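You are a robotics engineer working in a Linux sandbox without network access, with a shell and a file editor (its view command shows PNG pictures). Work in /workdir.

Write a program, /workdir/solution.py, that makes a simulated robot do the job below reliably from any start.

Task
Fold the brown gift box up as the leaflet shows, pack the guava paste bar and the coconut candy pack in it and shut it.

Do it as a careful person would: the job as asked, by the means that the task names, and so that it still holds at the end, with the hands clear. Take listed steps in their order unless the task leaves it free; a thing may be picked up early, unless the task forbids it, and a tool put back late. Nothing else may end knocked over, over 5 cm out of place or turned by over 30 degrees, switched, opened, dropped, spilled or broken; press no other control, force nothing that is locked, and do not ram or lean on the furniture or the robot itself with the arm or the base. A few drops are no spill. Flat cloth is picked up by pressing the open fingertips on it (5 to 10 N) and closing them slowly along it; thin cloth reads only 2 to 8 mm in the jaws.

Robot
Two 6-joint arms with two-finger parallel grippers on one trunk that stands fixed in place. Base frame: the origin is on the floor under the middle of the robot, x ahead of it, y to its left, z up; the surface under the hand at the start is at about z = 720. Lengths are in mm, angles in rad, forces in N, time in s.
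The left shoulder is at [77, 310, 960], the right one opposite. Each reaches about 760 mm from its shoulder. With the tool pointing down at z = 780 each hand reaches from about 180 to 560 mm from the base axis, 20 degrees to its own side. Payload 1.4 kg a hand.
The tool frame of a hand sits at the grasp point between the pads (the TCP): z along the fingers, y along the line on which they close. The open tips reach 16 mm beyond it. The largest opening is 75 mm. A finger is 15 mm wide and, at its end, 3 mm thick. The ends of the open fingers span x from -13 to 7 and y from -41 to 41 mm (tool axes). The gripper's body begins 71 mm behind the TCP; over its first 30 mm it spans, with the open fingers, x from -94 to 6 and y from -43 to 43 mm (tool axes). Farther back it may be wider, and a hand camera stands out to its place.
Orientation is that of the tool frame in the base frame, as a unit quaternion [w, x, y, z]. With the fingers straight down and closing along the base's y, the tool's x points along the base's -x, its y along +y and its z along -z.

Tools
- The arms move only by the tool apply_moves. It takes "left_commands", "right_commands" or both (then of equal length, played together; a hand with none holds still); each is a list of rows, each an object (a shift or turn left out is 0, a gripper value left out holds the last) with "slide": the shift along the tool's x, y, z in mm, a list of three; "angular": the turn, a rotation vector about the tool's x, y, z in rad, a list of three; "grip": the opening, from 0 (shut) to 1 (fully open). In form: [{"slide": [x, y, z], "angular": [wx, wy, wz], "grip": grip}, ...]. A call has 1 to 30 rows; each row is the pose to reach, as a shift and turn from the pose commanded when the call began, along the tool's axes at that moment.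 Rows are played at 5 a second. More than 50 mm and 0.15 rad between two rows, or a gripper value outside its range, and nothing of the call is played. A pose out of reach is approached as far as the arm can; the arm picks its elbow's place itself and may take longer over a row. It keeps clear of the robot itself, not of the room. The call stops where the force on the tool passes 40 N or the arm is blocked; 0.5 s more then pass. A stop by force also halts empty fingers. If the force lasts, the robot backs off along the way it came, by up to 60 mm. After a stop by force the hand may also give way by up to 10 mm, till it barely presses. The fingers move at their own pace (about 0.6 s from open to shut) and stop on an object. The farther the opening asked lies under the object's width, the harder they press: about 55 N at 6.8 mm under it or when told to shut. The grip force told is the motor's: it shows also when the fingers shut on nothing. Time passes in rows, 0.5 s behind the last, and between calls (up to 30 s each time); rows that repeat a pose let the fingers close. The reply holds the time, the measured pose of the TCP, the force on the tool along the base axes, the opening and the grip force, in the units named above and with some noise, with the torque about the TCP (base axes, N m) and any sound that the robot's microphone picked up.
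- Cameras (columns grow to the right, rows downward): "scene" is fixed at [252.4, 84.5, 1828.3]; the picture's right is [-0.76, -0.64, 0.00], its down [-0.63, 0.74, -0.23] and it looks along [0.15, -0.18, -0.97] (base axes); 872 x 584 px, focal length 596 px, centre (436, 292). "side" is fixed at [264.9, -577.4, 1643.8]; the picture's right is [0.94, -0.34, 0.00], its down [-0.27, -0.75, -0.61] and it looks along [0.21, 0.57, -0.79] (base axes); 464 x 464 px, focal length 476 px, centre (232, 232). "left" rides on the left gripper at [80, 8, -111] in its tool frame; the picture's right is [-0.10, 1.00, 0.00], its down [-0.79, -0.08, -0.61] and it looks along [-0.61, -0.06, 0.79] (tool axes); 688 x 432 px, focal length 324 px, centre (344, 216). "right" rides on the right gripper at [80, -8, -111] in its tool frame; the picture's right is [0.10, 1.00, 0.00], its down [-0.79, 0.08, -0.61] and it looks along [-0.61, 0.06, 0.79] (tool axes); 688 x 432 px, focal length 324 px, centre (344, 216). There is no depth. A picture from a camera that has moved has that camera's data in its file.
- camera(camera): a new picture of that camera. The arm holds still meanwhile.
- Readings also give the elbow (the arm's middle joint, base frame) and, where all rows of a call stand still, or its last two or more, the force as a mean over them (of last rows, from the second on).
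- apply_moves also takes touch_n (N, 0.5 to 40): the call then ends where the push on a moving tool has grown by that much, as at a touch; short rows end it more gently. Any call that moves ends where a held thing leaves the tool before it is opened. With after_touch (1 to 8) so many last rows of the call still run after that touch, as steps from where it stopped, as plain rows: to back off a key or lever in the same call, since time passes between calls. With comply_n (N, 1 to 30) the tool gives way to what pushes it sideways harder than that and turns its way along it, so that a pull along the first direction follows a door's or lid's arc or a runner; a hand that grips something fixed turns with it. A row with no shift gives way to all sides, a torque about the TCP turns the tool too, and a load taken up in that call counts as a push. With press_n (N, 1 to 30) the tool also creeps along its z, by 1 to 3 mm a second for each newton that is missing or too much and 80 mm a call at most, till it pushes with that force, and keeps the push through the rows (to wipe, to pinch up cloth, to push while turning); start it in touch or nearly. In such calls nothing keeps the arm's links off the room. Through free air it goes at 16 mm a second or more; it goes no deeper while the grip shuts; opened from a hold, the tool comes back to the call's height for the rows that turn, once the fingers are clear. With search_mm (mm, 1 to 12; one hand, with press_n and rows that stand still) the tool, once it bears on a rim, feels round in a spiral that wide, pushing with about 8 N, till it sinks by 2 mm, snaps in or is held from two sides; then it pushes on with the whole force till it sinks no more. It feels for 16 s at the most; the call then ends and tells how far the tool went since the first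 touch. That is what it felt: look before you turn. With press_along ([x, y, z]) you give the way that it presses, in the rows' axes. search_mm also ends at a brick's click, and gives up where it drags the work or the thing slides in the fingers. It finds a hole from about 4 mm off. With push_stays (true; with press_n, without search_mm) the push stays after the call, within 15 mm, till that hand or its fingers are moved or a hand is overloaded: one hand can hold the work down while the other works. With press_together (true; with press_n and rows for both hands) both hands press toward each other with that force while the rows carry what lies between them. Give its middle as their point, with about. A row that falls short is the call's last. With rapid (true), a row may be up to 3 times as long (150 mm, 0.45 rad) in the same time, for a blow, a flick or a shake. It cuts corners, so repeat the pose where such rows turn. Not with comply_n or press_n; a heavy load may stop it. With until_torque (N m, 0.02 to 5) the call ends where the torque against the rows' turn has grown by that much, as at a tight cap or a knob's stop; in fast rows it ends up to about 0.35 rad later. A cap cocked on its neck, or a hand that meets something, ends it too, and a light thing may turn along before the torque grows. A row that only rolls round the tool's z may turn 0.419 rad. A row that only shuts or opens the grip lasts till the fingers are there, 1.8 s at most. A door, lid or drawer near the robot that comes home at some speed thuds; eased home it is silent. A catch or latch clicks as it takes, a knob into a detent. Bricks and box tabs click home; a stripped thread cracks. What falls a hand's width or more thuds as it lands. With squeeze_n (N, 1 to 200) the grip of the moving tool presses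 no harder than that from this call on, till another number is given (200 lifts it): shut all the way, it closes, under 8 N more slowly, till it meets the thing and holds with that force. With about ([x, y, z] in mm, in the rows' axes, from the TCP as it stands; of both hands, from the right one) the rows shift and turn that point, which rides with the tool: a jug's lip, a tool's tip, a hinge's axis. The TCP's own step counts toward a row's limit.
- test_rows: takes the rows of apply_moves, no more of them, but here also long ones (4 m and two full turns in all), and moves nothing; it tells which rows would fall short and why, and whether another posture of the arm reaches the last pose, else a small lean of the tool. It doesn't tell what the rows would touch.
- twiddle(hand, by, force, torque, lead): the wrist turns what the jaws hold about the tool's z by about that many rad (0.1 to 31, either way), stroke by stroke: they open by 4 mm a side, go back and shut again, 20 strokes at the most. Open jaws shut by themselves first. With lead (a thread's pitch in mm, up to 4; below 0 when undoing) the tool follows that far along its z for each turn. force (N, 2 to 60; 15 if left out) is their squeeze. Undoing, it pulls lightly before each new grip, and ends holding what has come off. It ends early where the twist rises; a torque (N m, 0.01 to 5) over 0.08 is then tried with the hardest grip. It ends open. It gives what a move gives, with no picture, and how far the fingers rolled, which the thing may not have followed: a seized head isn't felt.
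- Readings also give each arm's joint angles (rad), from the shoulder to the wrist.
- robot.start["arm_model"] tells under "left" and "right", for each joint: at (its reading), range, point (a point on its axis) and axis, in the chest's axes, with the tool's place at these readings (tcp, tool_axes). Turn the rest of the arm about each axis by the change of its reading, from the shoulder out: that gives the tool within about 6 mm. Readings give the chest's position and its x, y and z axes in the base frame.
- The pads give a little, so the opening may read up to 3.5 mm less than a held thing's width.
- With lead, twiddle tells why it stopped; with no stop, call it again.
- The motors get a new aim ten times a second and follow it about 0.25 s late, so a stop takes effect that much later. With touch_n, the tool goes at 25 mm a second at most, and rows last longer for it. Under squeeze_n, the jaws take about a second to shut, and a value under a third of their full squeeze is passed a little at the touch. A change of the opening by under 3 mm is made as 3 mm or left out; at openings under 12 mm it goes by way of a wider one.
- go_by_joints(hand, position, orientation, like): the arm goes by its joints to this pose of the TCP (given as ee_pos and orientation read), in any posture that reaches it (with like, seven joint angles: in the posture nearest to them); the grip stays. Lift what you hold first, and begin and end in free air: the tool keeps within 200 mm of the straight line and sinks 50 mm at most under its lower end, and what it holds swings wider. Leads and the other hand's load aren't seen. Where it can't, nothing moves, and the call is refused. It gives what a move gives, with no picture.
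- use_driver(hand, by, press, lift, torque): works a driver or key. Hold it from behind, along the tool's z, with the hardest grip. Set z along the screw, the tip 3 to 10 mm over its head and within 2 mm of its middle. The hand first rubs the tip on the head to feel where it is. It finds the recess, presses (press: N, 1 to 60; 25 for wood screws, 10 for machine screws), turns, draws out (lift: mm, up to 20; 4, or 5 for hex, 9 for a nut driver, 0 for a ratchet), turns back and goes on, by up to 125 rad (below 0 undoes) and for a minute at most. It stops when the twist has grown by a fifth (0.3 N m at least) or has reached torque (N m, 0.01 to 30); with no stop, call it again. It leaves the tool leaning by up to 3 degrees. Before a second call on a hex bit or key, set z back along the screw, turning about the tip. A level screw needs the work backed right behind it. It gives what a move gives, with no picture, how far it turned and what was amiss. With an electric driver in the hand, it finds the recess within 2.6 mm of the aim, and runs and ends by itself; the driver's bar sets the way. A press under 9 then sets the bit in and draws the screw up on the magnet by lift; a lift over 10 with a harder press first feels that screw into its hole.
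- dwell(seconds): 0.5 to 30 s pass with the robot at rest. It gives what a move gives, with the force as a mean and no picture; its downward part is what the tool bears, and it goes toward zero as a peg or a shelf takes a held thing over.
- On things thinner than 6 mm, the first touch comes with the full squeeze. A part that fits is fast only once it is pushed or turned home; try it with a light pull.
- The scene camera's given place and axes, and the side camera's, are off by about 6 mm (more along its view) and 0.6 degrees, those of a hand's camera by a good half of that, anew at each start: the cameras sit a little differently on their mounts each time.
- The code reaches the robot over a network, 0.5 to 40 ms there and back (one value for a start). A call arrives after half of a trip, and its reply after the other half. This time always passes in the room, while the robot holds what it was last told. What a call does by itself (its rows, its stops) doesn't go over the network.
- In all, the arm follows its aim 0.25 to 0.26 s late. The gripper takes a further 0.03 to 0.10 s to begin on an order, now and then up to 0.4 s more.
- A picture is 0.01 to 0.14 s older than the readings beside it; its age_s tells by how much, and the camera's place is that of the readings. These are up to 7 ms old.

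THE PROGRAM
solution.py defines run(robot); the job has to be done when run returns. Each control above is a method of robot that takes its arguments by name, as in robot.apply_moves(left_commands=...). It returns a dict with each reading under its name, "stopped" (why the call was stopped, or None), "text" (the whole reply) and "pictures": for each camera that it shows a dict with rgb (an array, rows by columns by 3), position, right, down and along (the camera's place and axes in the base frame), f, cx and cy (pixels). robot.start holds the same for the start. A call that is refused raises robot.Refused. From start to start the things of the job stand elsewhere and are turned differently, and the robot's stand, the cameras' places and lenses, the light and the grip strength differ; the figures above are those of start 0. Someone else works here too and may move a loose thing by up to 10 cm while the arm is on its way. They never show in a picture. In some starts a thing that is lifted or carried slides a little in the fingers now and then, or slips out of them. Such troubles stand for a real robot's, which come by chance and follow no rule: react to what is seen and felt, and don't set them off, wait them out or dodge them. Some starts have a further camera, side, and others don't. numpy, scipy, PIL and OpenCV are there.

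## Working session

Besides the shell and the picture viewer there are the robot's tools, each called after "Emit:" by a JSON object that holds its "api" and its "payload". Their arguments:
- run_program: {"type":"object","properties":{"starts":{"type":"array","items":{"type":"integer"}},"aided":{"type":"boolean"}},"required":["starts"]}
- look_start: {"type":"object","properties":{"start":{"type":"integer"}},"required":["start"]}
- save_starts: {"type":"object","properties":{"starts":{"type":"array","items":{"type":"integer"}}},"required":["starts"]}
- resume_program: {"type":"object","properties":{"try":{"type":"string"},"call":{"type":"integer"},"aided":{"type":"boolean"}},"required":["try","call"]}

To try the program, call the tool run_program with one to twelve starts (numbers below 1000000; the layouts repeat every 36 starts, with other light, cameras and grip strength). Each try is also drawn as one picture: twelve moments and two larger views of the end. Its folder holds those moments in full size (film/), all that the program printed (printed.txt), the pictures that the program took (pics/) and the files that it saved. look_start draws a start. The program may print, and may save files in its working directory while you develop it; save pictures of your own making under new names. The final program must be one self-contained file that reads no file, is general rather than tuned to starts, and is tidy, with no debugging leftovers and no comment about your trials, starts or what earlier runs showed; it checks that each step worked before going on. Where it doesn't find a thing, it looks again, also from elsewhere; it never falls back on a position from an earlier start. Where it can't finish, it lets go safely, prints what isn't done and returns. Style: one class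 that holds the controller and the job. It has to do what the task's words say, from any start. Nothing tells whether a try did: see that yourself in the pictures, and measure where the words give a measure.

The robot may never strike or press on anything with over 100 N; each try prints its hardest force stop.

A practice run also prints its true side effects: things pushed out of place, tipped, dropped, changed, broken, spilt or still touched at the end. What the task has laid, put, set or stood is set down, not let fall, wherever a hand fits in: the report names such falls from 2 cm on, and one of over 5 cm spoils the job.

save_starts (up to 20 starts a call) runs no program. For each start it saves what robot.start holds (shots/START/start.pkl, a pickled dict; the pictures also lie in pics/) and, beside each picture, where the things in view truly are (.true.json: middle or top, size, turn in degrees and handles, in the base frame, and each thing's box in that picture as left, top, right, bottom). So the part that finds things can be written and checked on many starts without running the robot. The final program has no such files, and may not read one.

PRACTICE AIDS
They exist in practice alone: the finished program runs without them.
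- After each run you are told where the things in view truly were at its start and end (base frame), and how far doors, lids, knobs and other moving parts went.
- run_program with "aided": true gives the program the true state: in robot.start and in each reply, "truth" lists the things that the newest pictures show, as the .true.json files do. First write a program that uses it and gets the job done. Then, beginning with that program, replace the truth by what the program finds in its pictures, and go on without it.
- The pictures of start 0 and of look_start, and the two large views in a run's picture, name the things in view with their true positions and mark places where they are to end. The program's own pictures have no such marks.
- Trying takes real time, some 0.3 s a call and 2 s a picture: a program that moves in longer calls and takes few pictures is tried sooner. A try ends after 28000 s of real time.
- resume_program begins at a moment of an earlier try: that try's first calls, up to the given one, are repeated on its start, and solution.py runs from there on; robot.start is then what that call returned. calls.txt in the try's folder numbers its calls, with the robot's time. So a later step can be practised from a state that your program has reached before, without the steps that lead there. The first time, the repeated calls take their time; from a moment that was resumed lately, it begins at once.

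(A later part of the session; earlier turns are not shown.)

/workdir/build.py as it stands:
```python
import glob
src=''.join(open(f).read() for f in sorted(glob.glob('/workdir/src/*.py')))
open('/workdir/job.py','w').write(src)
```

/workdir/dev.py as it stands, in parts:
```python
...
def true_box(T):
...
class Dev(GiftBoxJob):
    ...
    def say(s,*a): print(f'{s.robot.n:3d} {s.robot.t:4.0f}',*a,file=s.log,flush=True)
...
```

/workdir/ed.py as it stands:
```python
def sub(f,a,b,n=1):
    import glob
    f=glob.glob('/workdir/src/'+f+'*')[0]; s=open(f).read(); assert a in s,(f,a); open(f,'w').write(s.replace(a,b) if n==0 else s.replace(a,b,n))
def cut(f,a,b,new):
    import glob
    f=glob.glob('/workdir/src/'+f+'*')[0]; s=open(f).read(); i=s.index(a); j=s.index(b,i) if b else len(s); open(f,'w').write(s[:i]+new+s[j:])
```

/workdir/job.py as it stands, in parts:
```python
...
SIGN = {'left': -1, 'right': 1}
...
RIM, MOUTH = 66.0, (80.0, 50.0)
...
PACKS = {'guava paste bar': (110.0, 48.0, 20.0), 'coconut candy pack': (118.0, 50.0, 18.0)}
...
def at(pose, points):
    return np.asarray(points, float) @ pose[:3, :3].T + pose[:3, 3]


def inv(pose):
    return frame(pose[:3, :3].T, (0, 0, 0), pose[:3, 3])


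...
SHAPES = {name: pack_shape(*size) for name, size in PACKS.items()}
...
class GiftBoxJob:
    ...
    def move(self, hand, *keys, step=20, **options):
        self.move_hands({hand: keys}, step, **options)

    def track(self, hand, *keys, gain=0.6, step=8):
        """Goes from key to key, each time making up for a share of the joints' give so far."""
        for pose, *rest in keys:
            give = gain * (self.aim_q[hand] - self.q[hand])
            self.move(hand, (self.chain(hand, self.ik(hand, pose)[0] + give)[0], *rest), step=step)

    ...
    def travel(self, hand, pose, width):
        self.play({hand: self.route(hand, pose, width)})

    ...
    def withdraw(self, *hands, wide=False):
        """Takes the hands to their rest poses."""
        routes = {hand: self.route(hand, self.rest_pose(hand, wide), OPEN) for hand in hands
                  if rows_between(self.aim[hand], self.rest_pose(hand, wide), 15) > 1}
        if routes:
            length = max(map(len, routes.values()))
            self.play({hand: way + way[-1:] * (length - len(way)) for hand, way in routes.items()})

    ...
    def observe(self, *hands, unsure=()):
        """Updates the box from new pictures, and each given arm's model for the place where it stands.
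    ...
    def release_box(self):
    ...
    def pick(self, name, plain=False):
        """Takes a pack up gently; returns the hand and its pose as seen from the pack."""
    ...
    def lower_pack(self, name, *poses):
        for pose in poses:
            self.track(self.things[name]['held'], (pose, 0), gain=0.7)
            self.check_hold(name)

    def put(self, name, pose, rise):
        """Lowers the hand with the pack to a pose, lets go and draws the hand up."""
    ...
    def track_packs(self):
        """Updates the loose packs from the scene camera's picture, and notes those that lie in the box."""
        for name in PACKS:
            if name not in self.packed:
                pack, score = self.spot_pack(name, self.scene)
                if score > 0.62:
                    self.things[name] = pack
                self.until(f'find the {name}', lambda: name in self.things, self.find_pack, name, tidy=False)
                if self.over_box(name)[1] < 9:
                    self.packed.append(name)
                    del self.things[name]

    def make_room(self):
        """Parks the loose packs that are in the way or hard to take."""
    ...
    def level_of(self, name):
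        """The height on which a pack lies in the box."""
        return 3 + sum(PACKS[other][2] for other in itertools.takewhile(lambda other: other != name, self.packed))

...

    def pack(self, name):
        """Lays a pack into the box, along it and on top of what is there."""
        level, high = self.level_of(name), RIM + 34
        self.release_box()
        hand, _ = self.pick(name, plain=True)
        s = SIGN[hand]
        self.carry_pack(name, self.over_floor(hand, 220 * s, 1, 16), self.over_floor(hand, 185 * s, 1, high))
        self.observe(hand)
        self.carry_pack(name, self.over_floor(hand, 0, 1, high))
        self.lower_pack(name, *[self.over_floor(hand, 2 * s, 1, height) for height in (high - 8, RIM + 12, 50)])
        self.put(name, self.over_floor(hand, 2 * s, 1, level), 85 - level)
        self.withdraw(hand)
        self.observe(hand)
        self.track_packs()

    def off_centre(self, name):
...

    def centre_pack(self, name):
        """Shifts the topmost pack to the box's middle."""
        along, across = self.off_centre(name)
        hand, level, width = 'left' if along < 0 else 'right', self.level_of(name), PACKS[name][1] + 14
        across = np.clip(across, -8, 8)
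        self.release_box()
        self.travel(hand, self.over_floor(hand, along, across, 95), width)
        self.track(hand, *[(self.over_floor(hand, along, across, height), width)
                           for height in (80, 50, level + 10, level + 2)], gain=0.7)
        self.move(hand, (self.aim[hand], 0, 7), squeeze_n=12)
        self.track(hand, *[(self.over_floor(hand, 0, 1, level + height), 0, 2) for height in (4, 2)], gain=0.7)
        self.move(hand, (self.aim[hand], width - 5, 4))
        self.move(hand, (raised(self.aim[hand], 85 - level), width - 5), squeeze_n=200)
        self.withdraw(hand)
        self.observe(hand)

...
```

```bash
cd /workdir && ls; ls -d runs/* 2>/dev/null | tail -5; ls -d */102* 2>/dev/null; cat lg.sh; cat dev.py
```

```text
__pycache__
box.py
build.py
cal.py
cal2.py
cal3.py
cal4.py
ck
dev.py
dry.py
dryrun.py
e.py
e2.py
ed.py
ends.py
fake.py
geo.py
go.sh
job.py
kin.py
lg.sh
lib.py
old
ops.py
ov.py
pics
pics.py
pk.py
reach.py
refit.py
runs
sh.sh
sh2.sh
shots
show.py
sm.py
sm2.py
solution.py
src
start0
summ.py
t.py
t1.py
t10.py
t11.py
t12.py
t13.py
t14.py
t15.py
t16.py
t17.py
t2.py
t3.py
t4.py
t4b.py
t5.py
t6.py
t7.py
t8.py
t9.py
tips.py
tr.sh
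util.py
v
x1.py
x2.py
runs/100_start159
runs/100_start160
runs/100_start165
runs/101_start165
runs/102_start165
runs/102_start165
#!/bin/bash
# lg.sh RUN from to
awk -v a=$2 -v b=${3:-9999} '$1+0>=a && $1+0<=b' /workdir/runs/$1/log.txt | sed 's/ box\[[^]]*\] t[0-9]*//; s/  */ /g; s/stopped in row.*left the tool.*/freed/; s/\[ /[/g; s/^ *\([0-9]*\) [0-9]* /\1 /; s/ cpu [0-9]*//' | grep -v " ck " | cut -c1-${W:-200}
import sys,os,glob,pickle,time,copy,traceback,importlib
import numpy as np
import job
from job import *
np.set_printoptions(precision=1,suppress=True,linewidth=200)
TR={'front wall':'front','back wall':'back','lid':'lid','tuck flap':'tuck'}
for w in HANDS:
    TR.update({w+' outer wall':w+' outer',w+' wall top':w+' strip',w+' inner wall':w+' inner',w+' front ear':w+' front ear',w+' back ear':w+' back ear',w+' lid wing':w+' wing'})
def short(n): return n.replace('left ','L').replace('right ','R').replace('front ear','fe').replace('back ear','be')
def true_box(T):
    b=T['box']; a=[]; w=[]
    for n,t in T.items():
        if n in TR and BOX['panels'][TR[n]][0]=='floor' and not t.get('old'): a.append(BOX['panels'][TR[n]][1]); w.append(t['pivot'][:2])
    yaw=b['yaw']
    if not a: a=[(0,0)]; w=[b['centre'][:2]]
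    a=np.array(a,float); w=np.array(w,float)
    if len(a)>2:
        za=(a-a.mean(0))@[1,1j]; zw=(w-w.mean(0))@[1,1j]; yaw=np.degrees(np.angle((zw*za.conj()).sum()))
    c=w.mean(0)-rz(yaw)[:2,:2]@a.mean(0)
    return on_table(*c,yaw),{TR[n]:t['now'] for n,t in T.items() if n in TR and not t.get('old')}
class Proxy:
    def __init__(s,robot,start=None,n=0,T=None):
        s.r=robot; s.n=n; s.start=start or robot.start; s.Refused=robot.Refused; s.T=T or {}; s.t=0; s.say=print; s.harvest(robot.start); s.hook=None
    def harvest(s,r,keep=False):
        if r.get('truth'):
            for t in s.T.values(): t['old']=t.get('old') if keep else True
            for t in r['truth']: s.T[t['name'].replace('brown gift box','box').replace('box ','')]=dict(t)
        s.t=r.get('time',s.t)
    def __getattr__(s,name):
        def call(**k):
            s.n+=1; r=getattr(s.r,name)(**k); s.harvest(r)
            extra=[l for l in r['text'].split('\n') if not l.startswith(('left_','right_','time','chest','left joints','right joints','stops so'))]
            if extra and name!='camera': s.say('   !!',[e[:150] for e in extra])
            if s.hook: s.hook(name,r)
            return r
        return call
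class Stop(Exception): pass
NEW=dict(cast={},begun=set(BOX['names'])-{'lid'})
SKIP=('A0','robot','log','scene','o','depth','index','skip','raw')
class Dev(GiftBoxJob):
    def __init__(s,robot,resume=None,**o):
        s.log=open('log.txt','w'); s.o=o; s.depth=0; s.index=0; s.skip=0; s.raw=[]; os.makedirs('rec',exist_ok=True)
        if robot.start.get('time',0)>0.5:
            S=os.path.basename(os.getcwd()).split('_')[1]; ck=None
            for f in sorted(glob.glob('/workdir/runs/*_%s/rec/ck*.pkl'%S))[::-1]:
                if int(os.path.basename(os.path.dirname(os.path.dirname(f)))[:3])<60: continue
                if resume and ('/%03d_'%resume) not in f: continue
                c=pickle.load(open(f,'rb')); L=c['state']['last']
                if abs(L['time']-robot.start['time'])<0.25 and all(np.abs(np.subtract(L[h+'_ee_pos'],robot.start[h+'_ee_pos'])).max()<1 for h in HANDS): ck=c; break
            print(f,file=s.log)
            s.robot=Proxy(robot,ck['start'],int(os.path.basename(f)[2:-4]),ck['T']); s.__dict__.update(ck['state']); s.skip=ck['index']
            for t in [s.box,*s.things.values(),*([s.grasp['box']] if s.grasp else [])]: t['shape']=SHAPES[t['shape']] if isinstance(t['shape'],str) else t['shape']
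            for k,v in NEW.items(): s.__dict__.setdefault(k,copy.deepcopy(v))
            s.robot.say=s.say; s.scene=ck['scene'] and s.prepare('scene',ck['scene']); s.rawscene=ck['scene']
        else:
            p=Proxy(robot); p.say=s.say; s.rawscene=None; super().__init__(p)
    def loud(s):
        st=[f.name for f in traceback.extract_stack() if f.filename.endswith('job.py')]
        return any(w in st for w in s.o.get('verbose',()))
    def play(s,paths,**k):
        if not s.loud() or any(f.name in ('travel','withdraw','hold_box','release_box') for f in traceback.extract_stack()): return super().play(paths,**k)
        n=s.o.get('split',30); L=len(next(iter(paths.values())))
        for i in range(0,L,n):
            super().play({h:p[i:i+n] for h,p in paths.items()},**k); k={}; s.trace(paths)
    def trace(s,hands):
        Bi=inv(s.box['pose']); txt=''
        for cam in s.o.get('shots',()): s.robot.harvest(s.robot.r.camera(camera=cam),keep=True); s.robot.n+=1
        for h in hands: txt+=f" {h[0]}{at(Bi,at(s.pose[h],TIP))} lag{Bi[:3,:3]@(at(s.aim[h],TIP)-at(s.pose[h],TIP))} w{s.opening(h):.1f}"
        if 'box' in s.robot.T:
            B,A=true_box(s.robot.T); o=s.__dict__.get('A0',{}); s.A0={**o,**A}
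            txt+=''.join(f' {k[0]}{at(inv(B),s.robot.T[k]["centre"])}t{s.robot.T[k]["tilt"]:.0f}' for k in PACKS if s.o.get('tp') and k in s.robot.T and not s.robot.T[k].get('old'))+f" box{place_of(B)} t{s.robot.T['box']['tilt']:.0f} "+' '.join(f'{short(k)}={v:.0f}' for k,v in A.items() if abs(v-o.get(k,0))>0.9)
            for k,v in A.items():
                if abs(v-o.get(k,0))<=0.9: s.A0[k]=o.get(k,0)
        s.say('    .',s.where().split('/')[-1],txt)
    def say(s,*a): print(f'{s.robot.n:3d} {s.robot.t:4.0f}',*a,file=s.log,flush=True)
    def where(s):
        st=[f.name for f in traceback.extract_stack() if f.filename.endswith('job.py')]
        return '/'.join([x for x in st if x not in('run','work','until','fold','play','move','move_hands','on_flat','<lambda>','track','make_room','observe','view','<listcomp>')][-3:])
    def state(s): return copy.deepcopy({k:v for k,v in s.__dict__.items() if k not in SKIP+('rawscene',)})
    def until(s,aim,done,step,*a,**k):
        top=s.depth==0
        if top:
            s.index+=1
            if s.index<s.skip: return
        def wrapped(*a):
            s.say('  '*(s.depth-1)+'## '+aim,'cpu %.0f'%time.process_time())
            s.o['tries']=s.o.get('tries',999)-1
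            if s.o['tries']<0: raise Stop
            try: step(*a)
            except Setback as e: s.say('   SETBACK',e,'in',[f.name for f in traceback.extract_tb(e.__traceback__)][1:]); raise
        if top and not done():
            pickle.dump(dict(state=s.state(),start={k:v for k,v in s.robot.start.items() if k!='truth'},T=s.robot.T,index=s.index,scene=s.rawscene),open('rec/ck%d.pkl'%s.robot.n,'wb')); s.say('ck',s.robot.n)
            if s.o.get('stop') and s.o['stop'] in aim: raise Stop
            s.o['count']=s.o.get('count',99)-1
            if s.o['count']<0: raise Stop
        s.depth+=1
        try: super().until(aim,done,wrapped,*a,**k)
        finally: s.depth-=1
    def view(s,camera):
        pic=s.take(s.robot.camera(camera=camera))['pictures'][camera]; s.raw.append((camera,pic))
        if camera=='scene': s.rawscene=pic
        return s.prepare(camera,pic)
    def fit_box(s,views,*a,**k):
        rec=dict(state=s.state(),pics=s.raw[-len(views):],args=a,T=copy.deepcopy(s.robot.T),where=s.where()); s.raw=[]
        pickle.dump(rec,open('rec/obs%03d.pkl'%s.robot.n,'wb'))
        tips={h:at(s.pose[h],TIP) for h in HANDS}; t=time.process_time()
        super().fit_box(views,*a,**k)
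        Bi=s.box['pose'][:3,:3].T
        txt=' '.join(f"{v['camera'][0]}{Bi@(at(s.pose[v['camera']],TIP)-tips[v['camera']])}" for v in views[1:] if v['camera'] in HANDS)
        if 'box' in s.robot.T:
            B,A=true_box(s.robot.T); e=place_of(s.box['pose'])-place_of(B); e[2]=wrap(e[2])
            txt+=f' err{e} '+' '.join(f'{short(k)}={v:.0f}'+(f'({s.angle(k)-v:+.0f})' if abs(s.angle(k)-v)>2.5 else '') for k,v in A.items() if abs(v)>3 or abs(s.angle(k)-v)>3)
            if s.o.get('override'):
                bad={k:v for k,v in A.items() if abs(s.angle(k)-v)>s.o['override']}
                if bad: s.expect(**bad); txt+=' OVERRIDE'
        s.say('  obs',s.where(),place_of(s.box['pose']),txt)
    def sighting(s,view):
        pickle.dump(dict(state=s.state(),pics=s.raw[-1:] or [('scene',s.rawscene)],T=copy.deepcopy(s.robot.T)),open('rec/sight%03d.pkl'%s.robot.n,'wb'))
        r=super().sighting(view)
        if r is None: s.say('   no sighting',view['camera'])
        return r
    def find_fingertips(s,hand,views):
        m=s.mount[hand][:3,3].copy(); super().find_fingertips(hand,views); s.say('   tips',hand,m-s.mount[hand][:3,3])
    def adjust(s):
        t=time.process_time(); super().adjust()
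        out=[]
        for g in s.sightings[-1][1]:
            c=g['camera']; pose=s.camera_pose(c,s.chain(c,g['joints']+s.error[c][:6])[0] if c in HANDS else g['given']); seen=s.box['pose']@g['seen']
            out.append('%s%.1f'%(c[0],norm(at(pose,FOCUS)-at(seen,FOCUS))))
        s.say('   adjust %.0fs'%(time.process_time()-t),*out)
        for h in HANDS: e=s.error[h]; s.say('   ',h,np.degrees(e[:6]),e[6:9],np.degrees(e[9:12]),e[12:15],np.degrees(e[15:]))
        if 'box' in s.robot.T: s.say('    box err',place_of(inv(true_box(s.robot.T)[0])@s.box['pose']),'scene',s.error['scene'][:3],np.degrees(s.error['scene'][3:]))
    def survey(s,v): super().survey(v); s.sightings and s.say('   table',{k:np.round(v).tolist() for k,v in s.table.items()})
    def spot_pack(s,name,view,*a,**k):
        p,score=super().spot_pack(name,view,*a,**k); t=s.robot.T.get(name); txt=''
        if view['camera']!='scene': pickle.dump(dict(state=s.state(),pics=s.raw[-1:],name=name,args=a,T=copy.deepcopy(s.robot.T)),open('rec/pack%03d.pkl'%s.robot.n,'wb'))
        if t: e=place_of(p['pose'])-(*t['centre'][:2],t['yaw']); e[2]=(e[2]+90)%180-90; txt=f'err{e}'+' old'*bool(t.get('old'))
        if view['camera']!='scene' or s.o.get('packs') or (score>.62 and t and norm(e[:2])>20): s.say('   pack',name[:5],view['camera'],'%.2f'%score,place_of(p['pose']),txt)
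        return p,score
def main(robot,cls=Dev,**o):
    j=cls(robot,**o)
    try: j.run()
    except Stop: pass
    except Exception: j.say([l.strip() for l in traceback.format_exc().split('\n') if 'File' in l][-4:],traceback.format_exc().split('\n')[-2]); print('EXCEPTION')
    j.say('END cpu %.0f'%time.process_time())
def load(f,cls=GiftBoxJob):
    r=pickle.load(open(f,'rb')); j=cls.__new__(cls); j.__dict__.update({**copy.deepcopy(NEW),**r["state"]}); return j,[j.prepare(*p) for p in r['pics']],r
```

```bash
cd /workdir && cat src/b_arm.py
```

```text
    def __init__(self, robot):
        self.robot = robot
        self.arm, self.mount, self.error, self.q, self.aim_q = {}, {}, {}, {}, {}
        self.reading, self.sent, self.pose, self.aim = {}, {}, {}, {}
        for hand in HANDS:
            model = robot.start['arm_model'][hand]
            chest = np.array(robot.start['chest position'], float).round()
            tool = np.array(model['tool_axes'], float)
            self.arm[hand] = dict(
                at=np.array(model['at'])[JOINTS], points=np.array(model['point'])[JOINTS] + chest,
                axes=unit(np.array(model['axis'])[JOINTS]),
                tool=frame(axes(tool[2], tool[1]), chest + model['tcp']))
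            s = -SIGN[hand]
            along = unit((-0.607, -0.06 * s, 0.792))
            self.mount[hand] = frame(axes(along, cross(along, (-0.099 * s, 0.995, 0))), (80, 8 * s, -111))
            self.error[hand] = np.zeros(18)
        self.width = {hand: OPEN for hand in HANDS}
        self.calibrated = {hand: np.zeros(18) for hand in HANDS}
        self.error.update(scene=np.zeros(6))
        self.sightings, self.cast = [], {}
        self.box = dict(shape=BOX, pose=on_table(400, 0, 0), angles=dict.fromkeys(BOX['names'][1:], 0.0))
        self.things = {'box': self.box}
        self.table = self.scene = self.lead = self.grasp = None
        self.clicks = 0
        self.begun, self.latched, self.packed, self.parked = set(), [], [], {}
        self.take(robot.start, reset=True)

    # ---- The arms' geometry. error: 6 joint offsets, a twist of the base, a twist of the camera.

    def chain(self, hand, q, nominal=False):
        """The tool's pose, and a point and the axis of each joint."""
        arm = self.arm[hand]
        pose = np.eye(4) if nominal else twist(self.error[hand][6:12], arm['points'][0])
        rotation, shift = pose[:3, :3], pose[:3, 3]
        points, directions = np.empty((6, 3)), np.empty((6, 3))
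        for i, (point, axis) in enumerate(zip(arm['points'], arm['axes'])):
            points[i], directions[i] = rotation @ point + shift, rotation @ axis
            rotation = rotation @ turn(axis * (q[i] - arm['at'][i]))
            shift = points[i] - rotation @ point
        return frame(rotation, shift) @ arm['tool'], points, directions

    def ik(self, hand, pose, q=None, nominal=False):
        """Joint angles for a pose, and their least distance from a limit (below 0: out of reach)."""
        q = np.array(self.aim_q[hand] if q is None else q, float)
        for _ in range(30):
            now, points, directions = self.chain(hand, q, nominal)
            miss = np.r_[pose[:3, 3] - now[:3, 3], 200 * turn_of(pose[:3, :3] @ now[:3, :3].T)]
            if np.abs(miss).max() < 0.05:
                read = q - self.error[hand][:6]
                return q, min((read - LOWER).min(), (UPPER - read).min())
            jacobian = np.c_[cross(directions, now[:3, 3] - points), 200 * directions]
            step = np.linalg.solve(jacobian @ jacobian.T + 25 * np.eye(6), jacobian @ miss)
            q += step * min(1, 0.4 / np.abs(step).max())
        return q, -1.0

    def posture(self, hand, pose):
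        best = self.ik(hand, pose, POSTURES[0])
        return best if best[1] > 0 else max(best, self.ik(hand, pose, POSTURES[1]), key=lambda r: r[1])

    def droop(self, hand, q):
        """How far the true joint angles lie from those that are read."""
        pose, points, directions = self.chain(hand, q, nominal=True)
        centres = np.array([points[0], *(points[1:5] + points[2:6]) / 2, at(pose, (-44, 0, -95))])
        torques = [directions[i] @ cross(LINK_WEIGHT[i:] @ (centres[i:] - points[i]), (0, 0, -1))
                   for i in range(6)]
        return self.error[hand][:6] + SAG * torques

    def true_joints(self, hand, reading):
        guess = np.array(self.last[f'{hand}_joint angles'])[JOINTS]
        q = self.ik(hand, reading, guess, nominal=True)[0]
        return q + self.droop(hand, q)

    def as_read(self, hand, q):
        read = q - self.droop(hand, q - self.error[hand][:6])
        return self.chain(hand, read, nominal=True)[0]

    def balls(self, hand, q, width):
        """Balls round the hand (first) and the arm."""
        pose, points, _ = self.chain(hand, q)
        parts = [HAND_BALLS] + [FINGER_BALLS * (1, s, 1, 1) + (0, s * width / 2, 0, 0) for s in (1, -1)]
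        parts = [np.c_[at(pose, part[:, :3]), part[:, 3]] for part in parts]
        for k, count, radius in ((4, 3, 34), (3, 7, 38), (2, 7, 44)):
            parts.append(np.c_[np.linspace(points[k], points[k - 1], count), np.full(count, radius)])
        return np.vstack(parts)

    def headroom(self, hand, q, width):
        """The hand's least distance from the trunk and the leaflet."""
        balls = self.balls(hand, q, width)[:-14]
        x, y, z, radius = balls.T
        foot, low, high = self.table['leaflet']
        slope = (foot - x) * 0.83 + (z - TABLE) * 0.55
        outside = np.maximum.reduce([slope, low - y, y - high, z - TABLE - 290])
        plate = np.maximum(x - PLATE_FRONT, z - PLATE_TOP)
        return (np.minimum.reduce([np.hypot(x, y) - TRUNK, x - 120, plate, outside]) - radius).min()

    def clearance(self, hand, q, width):
        """The arm's least distance from anything."""
        balls = self.balls(hand, q, width)
        other = self.balls(OTHER[hand], self.aim_q[OTHER[hand]], self.width[OTHER[hand]])
        gaps = [ball_gap(balls, other), (balls[:, 2] - balls[:, 3]).min() - TABLE, self.headroom(hand, q, width)]
        for thing in self.things.values():
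            if not thing.get('held'):
                gaps.append((self.distance(thing, balls[:, :3]) - balls[:, 3]).min())
        return min(gaps)

    def reachable(self, hand, poses, width=OPEN):
        """The poses' worst margin, in mm; 200 mm count as one radian to a joint's limit."""
        worst = np.inf
        for pose in poses:
            q, margin = self.posture(hand, pose)
            if margin < 0:
                return 200 * margin - 100
            worst = min(worst, 200 * margin, self.headroom(hand, q, width))
        return worst

    # ---- Motion. A key is (pose, opening) or (pose, opening, least number of rows).

    def take(self, reply, reset=False):
        self.clicks += 'click' in reply['text']
        if 'left_ee_pos' in reply:
            self.last = reply
            for hand in HANDS:
                w, *vector = reply[f'{hand}_orientation']
                rotation = turn(2 * np.arctan2(norm(vector), w) * unit(vector))
                self.reading[hand] = frame(rotation, reply[f'{hand}_ee_pos'])
            if reset:
                self.sent = dict(self.reading)
            self.update_poses()
        return reply

    def update_poses(self):
        for hand in HANDS:
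            self.q[hand] = self.true_joints(hand, self.reading[hand])
            self.aim_q[hand] = self.true_joints(hand, self.sent[hand])
            self.pose[hand] = self.chain(hand, self.q[hand])[0]
            self.aim[hand] = self.chain(hand, self.aim_q[hand])[0]

    def opening(self, hand):
        return self.last[f'{hand}_width']

    def wait(self, seconds):
        self.take(self.robot.dwell(seconds=seconds))

    def play(self, paths, **options):
        """Plays, for each hand, a list of (pose, opening), one for each row."""
        halts = 0
        while all(paths.values()):
            commands, count = {}, min(30, len(next(iter(paths.values()))))
            for hand, path in paths.items():
                q, origin, rows = self.aim_q[hand], inv(self.sent[hand]), []
                for pose, width in path[:count]:
                    q = self.ik(hand, pose, q)[0]
                    self.sent[hand] = self.as_read(hand, q)
                    step = origin @ self.sent[hand]
                    rows.append(dict(slide=step[:3, 3].tolist(), angular=turn_of(step[:3, :3]).tolist(),
                                     grip=float(np.clip(width / OPEN, 0, 1))))
                commands[f'{hand}_commands'] = rows
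                self.width[hand] = path[count - 1][1]
            idle = {hand: [(self.aim[hand], self.width[hand])] for hand in HANDS if hand not in paths
                    and norm(self.aim[hand][:3, 3] - self.pose[hand][:3, 3]) > 8}
            try:
                reply = self.robot.apply_moves(**commands, **options)
            except self.robot.Refused as refusal:
                for hand in paths:
                    self.sent[hand] = self.as_read(hand, self.aim_q[hand])
                raise Setback(f'a move was refused: {refusal}')
            text, options = reply['text'], {}
            short = re.search(r'out of reach.*?row (\d+)', text)
            freed = re.search(r'stopped in row (\d+).*left the tool', text)
            self.take(reply, reset=bool(reply['stopped'] or short))
            halts += bool(short) + 0.2 * bool(freed)
            if halts > 3 or reply['stopped'] and not (freed or short):
                raise Setback(f'a move was stopped: {reply["stopped"] or "out of reach"}')
            if short or freed:
                count = int(short[1]) if short else max(1, int(freed[1]) - 1)
            paths = {hand: path[count:] or (path[-1:] if freed else []) for hand, path in paths.items()}
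            if (short or freed) and all(paths.values()):
                paths = self.rejoin({**idle, **paths})

    def rejoin(self, rests):
        """Leads the hands from where a stop left them back onto the rest of their paths."""
        lead = max(rows_between(self.aim[hand], rest[0][0], 40, 0.12) for hand, rest in rests.items())
        length = max(map(len, rests.values()))
        return {hand: [(blend(self.aim[hand], rest[0][0], i / lead), rest[0][1]) for i in range(1, lead)]
                + rest + rest[-1:] * (length - len(rest)) for hand, rest in rests.items()}

    def move_hands(self, keys, step=20, **options):
        """Moves the hands in straight lines from key to key, by `step` mm a row at most."""
        paths, poses = {hand: [] for hand in keys}, dict(self.aim)
        for stage in zip(*keys.values()):
            rows = max(max([rows_between(poses[hand], key[0], step), *key[2:]])
                       for hand, key in zip(keys, stage))
            for hand, (pose, width, *_) in zip(keys, stage):
                paths[hand] += [(blend(poses[hand], pose, (i + 1) / rows), width) for i in range(rows)]
                poses[hand] = pose
        self.play(paths, **options)

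    def move(self, hand, *keys, step=20, **options):
        self.move_hands({hand: keys}, step, **options)

    def track(self, hand, *keys, gain=0.6, step=8):
        """Goes from key to key, each time making up for a share of the joints' give so far."""
        for pose, *rest in keys:
            give = gain * (self.aim_q[hand] - self.q[hand])
            self.move(hand, (self.chain(hand, self.ik(hand, pose)[0] + give)[0], *rest), step=step)

    def pushing(self, hand, pose, force, point=TIP):
        """The pose to ask for, so that the hand stands at `pose` and exerts the force there."""
        q = self.ik(hand, pose)[0]
        _, points, directions = self.chain(hand, q)
        return self.chain(hand, q + cross(directions, at(pose, point) - points) @ force / STIFFNESS)[0]

    def bearing(self, hand, pose, weight, point=TIP):
        return self.pushing(hand, pose, np.array([0, 0, -weight]), point)

    def joint_path(self, hand, postures):
        path = [self.aim_q[hand]]
        for goal in postures:
            start, rows = path[-1], 1 + int(np.abs(goal - path[-1]).max() / 0.25)
            while True:
                part = np.linspace(start, goal, rows + 1)
                poses = [self.chain(hand, q)[0] for q in part]
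                if all(rows_between(a, b, 42, 0.13) == 1 for a, b in zip(poses, poses[1:])):
                    break
                rows += 1 + rows // 8
            path += list(part[1:])
        return path

    def route(self, hand, pose, width):
        """A way by the joints through free air, direct or with a detour upward."""
        goal, margin = self.posture(hand, pose)
        if margin < 0:
            raise Setback('a pose is out of reach')
        size = max(width, self.width[hand])
        enough = min(18, *(self.clearance(hand, q, size) - 2 for q in (self.aim_q[hand], goal)))
        here, rest = self.aim[hand], self.rest_pose(hand)
        best = -np.inf, None
        for detour in ([], [raised(pose, 60)], [raised(here, 60)], [raised(here, 70), raised(pose, 70)],
                       [rest], [raised(here, 70), rest, raised(pose, 70)],
                       [raised(here, 130), raised(pose, 130)]):
            postures = [self.posture(hand, via) for via in detour]
            if all(margin > 0.03 for _, margin in postures):
                path = self.joint_path(hand, [q for q, _ in postures] + [goal])
                room = min(self.clearance(hand, q, size) for q in path)
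                if room > best[0]:
                    best = room, path
                if room >= enough:
                    break
        return [(self.chain(hand, q)[0], width) for q in best[1][1:] + [goal]]

    def travel(self, hand, pose, width):
        self.play({hand: self.route(hand, pose, width)})

    def rest_pose(self, hand, wide=False):
        """Beside the work, with the camera on it; `wide`: out of the scene camera's way."""
        s = -SIGN[hand]
        if wide:
            return frame(lean(0, 15), (285, s * 500, 930), TIP)
        return frame(lean(-s * 90, 20, -s * 90), (380, s * 300, 900), TIP)

    def withdraw(self, *hands, wide=False):
        """Takes the hands to their rest poses."""
        routes = {hand: self.route(hand, self.rest_pose(hand, wide), OPEN) for hand in hands
                  if rows_between(self.aim[hand], self.rest_pose(hand, wide), 15) > 1}
        if routes:
            length = max(map(len, routes.values()))
            self.play({hand: way + way[-1:] * (length - len(way)) for hand, way in routes.items()})
```

```bash
cd /workdir && W=230 ./lg.sh 102_start165 412 520 | head -90
```

```text
412 ## pack the guava paste bar
417 obs pack/release_box [428.3 3.8 -89.1] l[1.7 -1.2 1.3] err[-4.7 -1.2 -0.1] Rfe=89 Lfe=89 Router=90 Rstrip=95(-7) Rinner=84(+8) Louter=90 Lbe=89 Linner=85(+7) Lstrip=95(-7) Rbe=89
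419 pack guava left 0.75 [429.8 483.2 -0.4] err[0.8 -2.8 -0.4]
422 pack guava left 0.75 [430.4 482.1 -0.4] err[1.4 -3.9 -0.4]
429 obs pack [428.3 3.7 -89.1] l[-0.4 -1.3 0.3] err[-4.2 -1.3 -0.1] front=89 Lfe=89 Rstrip=95(-7) Louter=90 Lbe=89 back=89 Linner=85(+7) Lstrip=95(-7) lid=-26 tuck=62(-3)
441 obs pack [430.1 4.4 -89.6] l[1.4 -1.8 1.1] err[-4.4 -1.1 -0.6] Rfe=89 Lfe=89 Router=90 Rstrip=95(-7) Rinner=84(+8) Louter=90 Lbe=89 Linner=85(+7) Lstrip=95(-7) Rbe=89
441 off g [-17.7 -0.8] [-17.5 -1.2 13. ]
441 off g [-17.7 -0.8] [-17.5 -1.2 13. ]
441 off g [-17.7 -0.8] [-17.5 -1.2 13. ]
441 ## centre the guava paste bar
441 off g [-17.7 -0.8] [-17.5 -1.2 13. ]
444 . centre_pack l[-19.2 -2.1 84.4] lag[3.7 3.4 1.5] w61.8 g[-17.3 -1.2 13. ]t0 c[413.7 76.1 9. ]t0 front=89 Lfe=89 Rstrip=95 Rinner=84 Louter=90 Lbe=89 back=89 Linner=85 Lstrip=95 lid=-27 tuck=59
446 . centre_pack l[-19.4 -2.5 51.9] lag[4.2 4. 4. ] w61.8 g[-17.5 -1.2 13. ]t0 c[413.7 75.3 9. ]t0 Router=90
448 . centre_pack l[-16.3 3.7 23.7] lag[1.4 -1.8 -3.1] w61.8 g[-17.5 -1.2 13. ]t0 c[413.7 75.3 9. ]t0 Rbe=89 lid=-32
450 . centre_pack l[-16.3 2.2 13.2] lag[-0.6 -4.5 -5.4] w61.8 g[-17.5 -0.6 15. ]t2 c[413.4 76.8 9. ]t0 Rfe=89 lid=-33
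452 . centre_pack l[-17.2 0.5 8.8] lag[0.1 -3.1 -1.1] w47.1 g[-17.5 1.2 14. ]t1 c[413.3 75.5 9. ]t0 
454 . centre_pack l[-5. 1.2 10.5] lag[4.9 -2.6 0.6] w47.1 g[-17.5 0.4 16. ]t2 c[401. 81.2 9. ]t0 
456 . centre_pack l[-1.5 1.8 11. ] lag[4.8 -3. -0.7] w47.1 g[-17.5 0.2 16. ]t1 c[397.3 83.5 9. ]t0 
458 . centre_pack l[-0.5 2.5 9.8] lag[3.5 -3.9 0.4] w57.2 g[-17.5 0.6 14. ]t1 c[397.6 82.1 9. ]t0 
460 . centre_pack l[-2.6 -4.4 83.1] lag[5.5 2.9 9. ] w57.2 g[-17.3 -0.6 13. ]t0 c[398.1 80.6 9. ]t0 lid=-27 tuck=62
463 obs centre_pack [433.7 -9.7 -91.1] l[1.3 -1.3 0.7] err[-4.3 -1.2 -0.1] Rfe=89 Lfe=89 Router=90 Rstrip=95(-7) Rinner=85(+7) Louter=90 Lbe=89 Linner=85(+7) Lstrip=95(-7) Rbe=89
463 off g [-18. -0.3] [-17.5 -0.3 13. ]
463 off g [-18. -0.3] [-17.5 -0.3 13. ]
463 ## centre the guava paste bar
463 off g [-18. -0.3] [-17.5 -0.3 13. ]
466 . centre_pack l[-20.6 -2.9 82.7] lag[5.3 5.3 3.1] w61.9 g[-17.3 -0.6 13. ]t0 c[398.1 80.6 9. ]t0 tuck=60
468 . centre_pack l[-18.8 0.6 54.9] lag[4.5 2.7 2.1] w61.9 g[-17.5 -0.4 13. ]t0 c[397.6 82.1 9. ]t0 
470 . centre_pack l[-17.2 2.2 21.6] lag[2.3 -0.7 -2.3] w61.9 g[-17.5 -0.4 13. ]t0 c[397.6 82.1 9. ]t0 lid=-32
472 . centre_pack l[-16.2 1.6 12.5] lag[-0.5 -2.7 -4.2] w61.9 g[-17.5 0.6 15. ]t2 c[397.6 82.1 9. ]t0 
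474 . centre_pack l[-16.7 1.7 9.9] lag[-0.1 -3. -1.7] w47.1 g[-17.3 1.2 14. ]t1 c[397.3 83.5 9. ]t0 
476 . centre_pack l[-4.4 0.7 10.6] lag[4. -2.2 0.1] w46.9 g[-17.5 -0.8 15. ]t2 c[383.6 92.8 9. ]t0 
478 . centre_pack l[-1.8 0.9 11.3] lag[4.4 -1.7 -1.3] w46.9 g[-18. -0.5 15. ]t2 c[380.5 94.8 9. ]t0 
480 . centre_pack l[-1.1 2.1 10.6] lag[3.5 -3.1 -0.8] w57.0 g[-17.8 -0.4 14. ]t1 c[381. 93.8 9. ]t0 
482 . centre_pack l[-3.5 -5.9 80.9] lag[5.8 4.7 10.9] w57.0 g[-17.6 -1.4 13. ]t0 c[381.2 93.6 9. ]t0 lid=-27 tuck=62
485 obs centre_pack [436.5 -22.7 -93.3] l[0.8 -1.4 0.3] err[-5. -0.7 -0.3] Rfe=89 Lfe=89 Router=90 Rstrip=95(-7) Rinner=85(+7) Louter=90 Linner=85(+7) Lstrip=95(-7) Rbe=89 tuck=59
485 off g [-18.6 -1.2] [-17.9 -1.4 13. ]
485 off g [-18.6 -1.2] [-17.9 -1.4 13. ]
485 ## centre the guava paste bar
485 off g [-18.6 -1.2] [-17.9 -1.4 13. ]
488 . centre_pack l[-21. -4.4 81.1] lag[3. 5. 4.2] w61.9 g[-17.6 -1.4 13. ]t0 c[381.2 93.6 9. ]t0 tuck=59
490 . centre_pack l[-20. -2.1 55.9] lag[3.5 4.4 1.9] w61.9 g[-17.7 -1.4 13. ]t0 c[381. 93.8 9. ]t0 
492 . centre_pack l[-16.9 3.7 23.3] lag[0.7 -2. -4.1] w61.9 g[-17.7 -1.4 13. ]t0 c[381. 93.8 9. ]t0 lid=-32
494 . centre_pack l[-17. 0.9 11.9] lag[-1.3 -3.8 -4.8] w61.9 g[-17.7 -1.4 14. ]t1 c[381. 93.8 9. ]t0 
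496 . centre_pack l[-18.3 0.3 10.3] lag[-0.2 -3.5 -3.3] w47.1 g[-17.8 0. 14. ]t1 c[380.6 95. 9. ]t0 
498 . centre_pack l[-3.6 0.9 10.4] lag[3.1 -2.7 -0.8] w46.9 g[-17.5 -0.2 14. ]t1 c[366.7 98.1 9. ]t0 
500 . centre_pack l[-2.7 1.2 10.6] lag[4.7 -2.4 -1.3] w46.9 g[-17.3 0.3 15. ]t1 c[365.5 99.1 9. ]t0 
502 . centre_pack l[-1.8 1.5 10.6] lag[3.7 -2.9 -1.4] w57.0 g[-16.8 0.1 14. ]t1 c[365.5 97.3 9. ]t0 
504 . centre_pack l[-4.8 -5.4 80.9] lag[6.5 3.8 10.3] w57.0 g[-16.5 -1.8 13. ]t0 c[365.3 98.6 9. ]t0 lid=-27 tuck=62
507 obs centre_pack [439. -36.8 -94.3] l[0.8 -1.2 0.2] err[-5. -0.8 -0.3] Rfe=89 Lfe=89 Router=90 Rstrip=95(-7) Rinner=85(+7) Louter=90 Lstrip=95(-7) Rbe=89 lid=-27 tuck=60
507 ## pack the coconut candy pack
509 pack cocon right 0.76 [510.4 -407.7 -0. ] err[-5.6 -0.7 -0. ]
512 pack cocon right 0.66 [510.7 -406.2 0.7] err[-5.3 0.8 0.7]
519 obs pack [439. -36.8 -94.1] r[-2.5 -0.6 1.6] err[-4.5 -1.1 -0.4] front=89 Rfe=89 Router=90 Rstrip=95(-7) Rinner=85(+7) back=89 Linner=85(+7) Lstrip=95(-7) Rbe=89 lid=-27 tuck=60(-3)
```

```bash
cd /workdir && cat ed.py && cat > e.py <<'EOF'
from ed import *
cut('g', "    def centre_pack(self, name):", None, "") if False else None
s=open('src/g_packs.py').read()
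i=s.index("    def centre_pack(self, name):")
s=s[:i]+'''    def centre_pack(self, name):
        """Lifts the topmost pack, within the box, and lays it down again in the middle."""
        along, across = self.off_centre(name)
        hand, level, width = 'left' if along < 0 else 'right', self.level_of(name), PACKS[name][1] + 14
        way = [self.over_floor(hand, along, np.clip(across, -8, 8), height)
               for height in (95, 80, 50, level + 12, level + 3)]
        self.release_box()
        self.travel(hand, way[0], width)
        self.track(hand, *[(pose, width) for pose in way[1:]], gain=0.7)
        self.move(hand, (self.aim[hand], 0, 7), squeeze_n=12)
        self.things[name] = dict(shape=SHAPES[name], pose=self.box['pose'], angles={}, held=hand, home=way[-1])
        self.lower_pack(name, way[3], way[2])
        self.lay_in(name, 50, 50)
'''
open('src/g_packs.py','w').write(s)
sub('g','''        self.lower_pack(name, *[self.over_floor(hand, 2 * s, 1, height) for height in (high - 8, RIM + 12, 50)])
        self.put(name, self.over_floor(hand, 2 * s, 1, level), 85 - level)
        self.withdraw(hand)
        self.observe(hand)
        self.track_packs()
''','''        self.lay_in(name, high - 8, RIM + 12, 50)
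''')
sub('g','''    def pack(self, name):
        """Lays a pack into the box, along it and on top of what is there."""
        level, high = self.level_of(name), RIM + 34
        self.release_box()
        hand, _ = self.pick(name, plain=True)
        s = SIGN[hand]
''','''    def lay_in(self, name, *heights):
        """Lowers the held pack by way of these heights over the box's middle, onto what lies there."""
        hand, level = self.things[name]['held'], self.level_of(name)
        *way, goal = [self.over_floor(hand, 2 * SIGN[hand], 1, height) for height in (*heights, level)]
        self.lower_pack(name, *way)
        self.put(name, goal, 85 - level)
        self.withdraw(hand)
        self.observe(hand)
        self.track_packs()

    def pack(self, name):
        """Takes a pack from the table, carries it over the side wall and lays it along the box."""
        self.release_box()
        hand, _ = self.pick(name, plain=True)
        s, high = SIGN[hand], RIM + 34
''')
sub('g','''                    self.packed.append(name)
                    del self.things[name]
''','''                    self.packed.append(name)
        for name in self.packed:
            self.things.pop(name, None)
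''')
EOF
python e.py && python build.py && cat > x2.py <<'EOF'
from dev import *
class X(Dev):
    def over_floor(s,hand,along,across,height):
        names=[f.name for f in traceback.extract_stack()]
        if 'lay_in' in names and 'centre_pack' not in names and abs(along)<5:
            d=s.o['off'][len(s.packed)]; along+=d[0]; across+=d[1]
        return super().over_floor(hand,along,across,height)
    def off_centre(s,name):
        o=super().off_centre(name); s.say('   off',name[0],o,at(inv(true_box(s.robot.T)[0]),s.robot.T[name]['centre'])); return o
EOF
cat solution.py; awk 'length>120' job.py | wc -l; grep -n "def lay_in" -A24 job.py
```

```text
def sub(f,a,b,n=1):
    import glob
    f=glob.glob('/workdir/src/'+f+'*')[0]; s=open(f).read(); assert a in s,(f,a); open(f,'w').write(s.replace(a,b) if n==0 else s.replace(a,b,n))
def cut(f,a,b,new):
    import glob
    f=glob.glob('/workdir/src/'+f+'*')[0]; s=open(f).read(); i=s.index(a); j=s.index(b,i) if b else len(s); open(f,'w').write(s[:i]+new+s[j:])
import sys; sys.path.insert(0,'/workdir')
import dev,x2
def run(robot): dev.main(robot,x2.X,resume=101,off=[(-19,0),(-14,-6)],verbose=('centre_pack',),tp=True,shots=('scene',))
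0
1874:    def lay_in(self, name, *heights):
1875-        """Lowers the held pack by way of these heights over the box's middle, onto what lies there."""
1876-        hand, level = self.things[name]['held'], self.level_of(name)
1877-        *way, goal = [self.over_floor(hand, 2 * SIGN[hand], 1, height) for height in (*heights, level)]
1878-        self.lower_pack(name, *way)
1879-        self.put(name, goal, 85 - level)
1880-        self.withdraw(hand)
1881-        self.observe(hand)
1882-        self.track_packs()
1883-
1884-    def pack(self, name):
1885-        """Takes a pack from the table, carries it over the side wall and lays it along the box."""
1886-        self.release_box()
1887-        hand, _ = self.pick(name, plain=True)
1888-        s, high = SIGN[hand], RIM + 34
1889-        self.carry_pack(name, self.over_floor(hand, 220 * s, 1, 16), self.over_floor(hand, 185 * s, 1, high))
1890-        self.observe(hand)
1891-        self.carry_pack(name, self.over_floor(hand, 0, 1, high))
1892-        self.lay_in(name, high - 8, RIM + 12, 50)
1893-
1894-    def off_centre(self, name):
1895-        """How far along and across the box the scene camera sees the topmost pack lie from the middle."""
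1896-        view, best = {**self.scene, 'into': self.box['pose']}, (20, np.zeros(2))
1897-        for spot in itertools.product((0, -15, 15), (0, -14, 14), [self.level_of(name)]):
1898-            pack = dict(shape=SHAPES[name], pose=self.box['pose'] @ frame(np.eye(3), spot), angles={})
```

Emit:
{"api": "resume_program", "payload": {"try": "101_start165", "call": 412, "aided": true}}

```text
start 165: the program ran to its end; ended at 906 s after 224 calls; force stops 0; side effects: none; picture: runs/103_start165/film.png
truly, at the start (base frame, mm): brown gift box middle [387.0, 41.0, 721.0], turned -41.0 degrees; guava paste bar middle [318.0, 367.0, 730.0], turned -14.0 degrees; brown gift box inside top [389.0, 44.0, 723.0], turned -41.0 degrees; coconut candy pack middle [508.0, -234.0, 729.0], turned 44.0 degrees; brown gift box front wall middle [332.0, -21.0, 721.0], turned to 0.0 degrees (shut 90.0, open 0.0); brown gift box right front ear middle [413.0, -91.0, 721.0], turned to -0.0 degrees (shut 90.0, open 0.0); brown gift box left front ear middle [252.0, 51.0, 721.0], turned to -0.0 degrees (shut 90.0, open 0.0); brown gift box right outer wall middle [477.0, -38.0, 721.0], turned to -0.0 degrees (shut 90.0, open 0.0); brown gift box right wall top middle [503.0, -61.0, 721.0], turned to -0.0 degrees (shut 90.0, open 0.0); brown gift box right inner wall middle [528.0, -84.0, 721.0], turned to -0.0 degrees (shut 90.0, open 0.0); brown gift box left outer wall middle [297.0, 121.0, 721.0], turned to -0.0 degrees (shut 90.0, open 0.0); brown gift box left back ear middle [360.0, 173.0, 721.0], turned to 0.0 degrees (shut 90.0, open 0.0); brown gift box back wall middle [442.0, 104.0, 721.0], turned to -0.0 degrees (shut 90.0, open 0.0);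 brown gift box left inner wall middle [245.0, 166.0, 721.0], turned to -0.0 degrees (shut 90.0, open 0.0); brown gift box left wall top middle [270.0, 144.0, 721.0], turned to -0.0 degrees (shut 90.0, open 0.0); brown gift box right back ear middle [521.0, 31.0, 721.0], turned to 0.0 degrees (shut 90.0, open 0.0)
truly, at the end (base frame, mm): brown gift box middle [430.0, 7.0, 721.0], turned -91.0 degrees; brown gift box inside top [434.0, 7.0, 723.0], turned -91.0 degrees; coconut candy pack middle [432.0, 12.0, 752.0], turned 90.0 degrees; brown gift box left wall top middle [431.0, 93.0, 784.0], turned to 94.7 degrees (shut 90.0, open 0.0); brown gift box right wall top middle [429.0, -78.0, 784.0], turned to 94.6 degrees (shut 90.0, open 0.0); brown gift box left outer wall middle [431.0, 96.0, 753.0], turned to 89.6 degrees (shut 90.0, open 0.0); brown gift box left inner wall middle [431.0, 89.0, 753.0], turned to 84.7 degrees (shut 90.0, open 0.0); brown gift box right outer wall middle [429.0, -81.0, 753.0], turned to 89.6 degrees (shut 90.0, open 0.0); brown gift box left lid wing middle [432.0, 82.0, 759.0], turned to 94.9 degrees (shut 90.0, open 0.0); brown gift box right inner wall middle [429.0, -74.0, 753.0], turned to 84.7 degrees (shut 90.0, open 0.0); brown gift box right lid wing middle [430.0, -68.0, 759.0], turned to 95.0 degrees (shut 90.0, open 0.0); brown gift box lid middle [430.0, 7.0, 782.0], turned to 91.4 degrees (shut 90.0, open 0.0); brown gift box front wall middle [378.0, 8.0, 753.0], turned to 89.2 degrees (shut 90.0, open 0.0); brown gift box tuck flap middle [381.0, 8.0, 752.0], turned to 88.1 degrees (shut 90.0, open 0.0); brown gift box back wall middle [481.0, 7.0, 753.0], turned to 91.2 degrees (shut 90.0, open 0.0)
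truly, parts that move: brown gift box front wall turns from 90 (shut) to 0 (open) degrees: 0 at the start, 0 to 91.2 on the way, 89.2 at the end; brown gift box right front ear turns from 90 (shut) to 0 (open) degrees: -0 at the start, -0 to 89.5 on the way, 89.4 at the end; brown gift box left front ear turns from 90 (shut) to 0 (open) degrees: -0 at the start, -0 to 89.5 on the way, 89.4 at the end; brown gift box right outer wall turns from 90 (shut) to 0 (open) degrees: -0 at the start, -0 to 89.6 on the way, 89.6 at the end; brown gift box right wall top turns from 90 (shut) to 0 (open) degrees: -0 at the start, -0 to 94.8 on the way, 94.6 at the end; brown gift box right inner wall turns from 90 (shut) to 0 (open) degrees: -0 at the start, -0 to 84.7 on the way, 84.7 at the end; brown gift box left outer wall turns from 90 (shut) to 0 (open) degrees: -0 at the start, -0 to 89.7 on the way, 89.6 at the end; brown gift box left back ear turns from 90 (shut) to 0 (open) degrees: 0 at the start, 0 to 89.5 on the way, 89.5 at the end
The box is folded, packed and shut.
```

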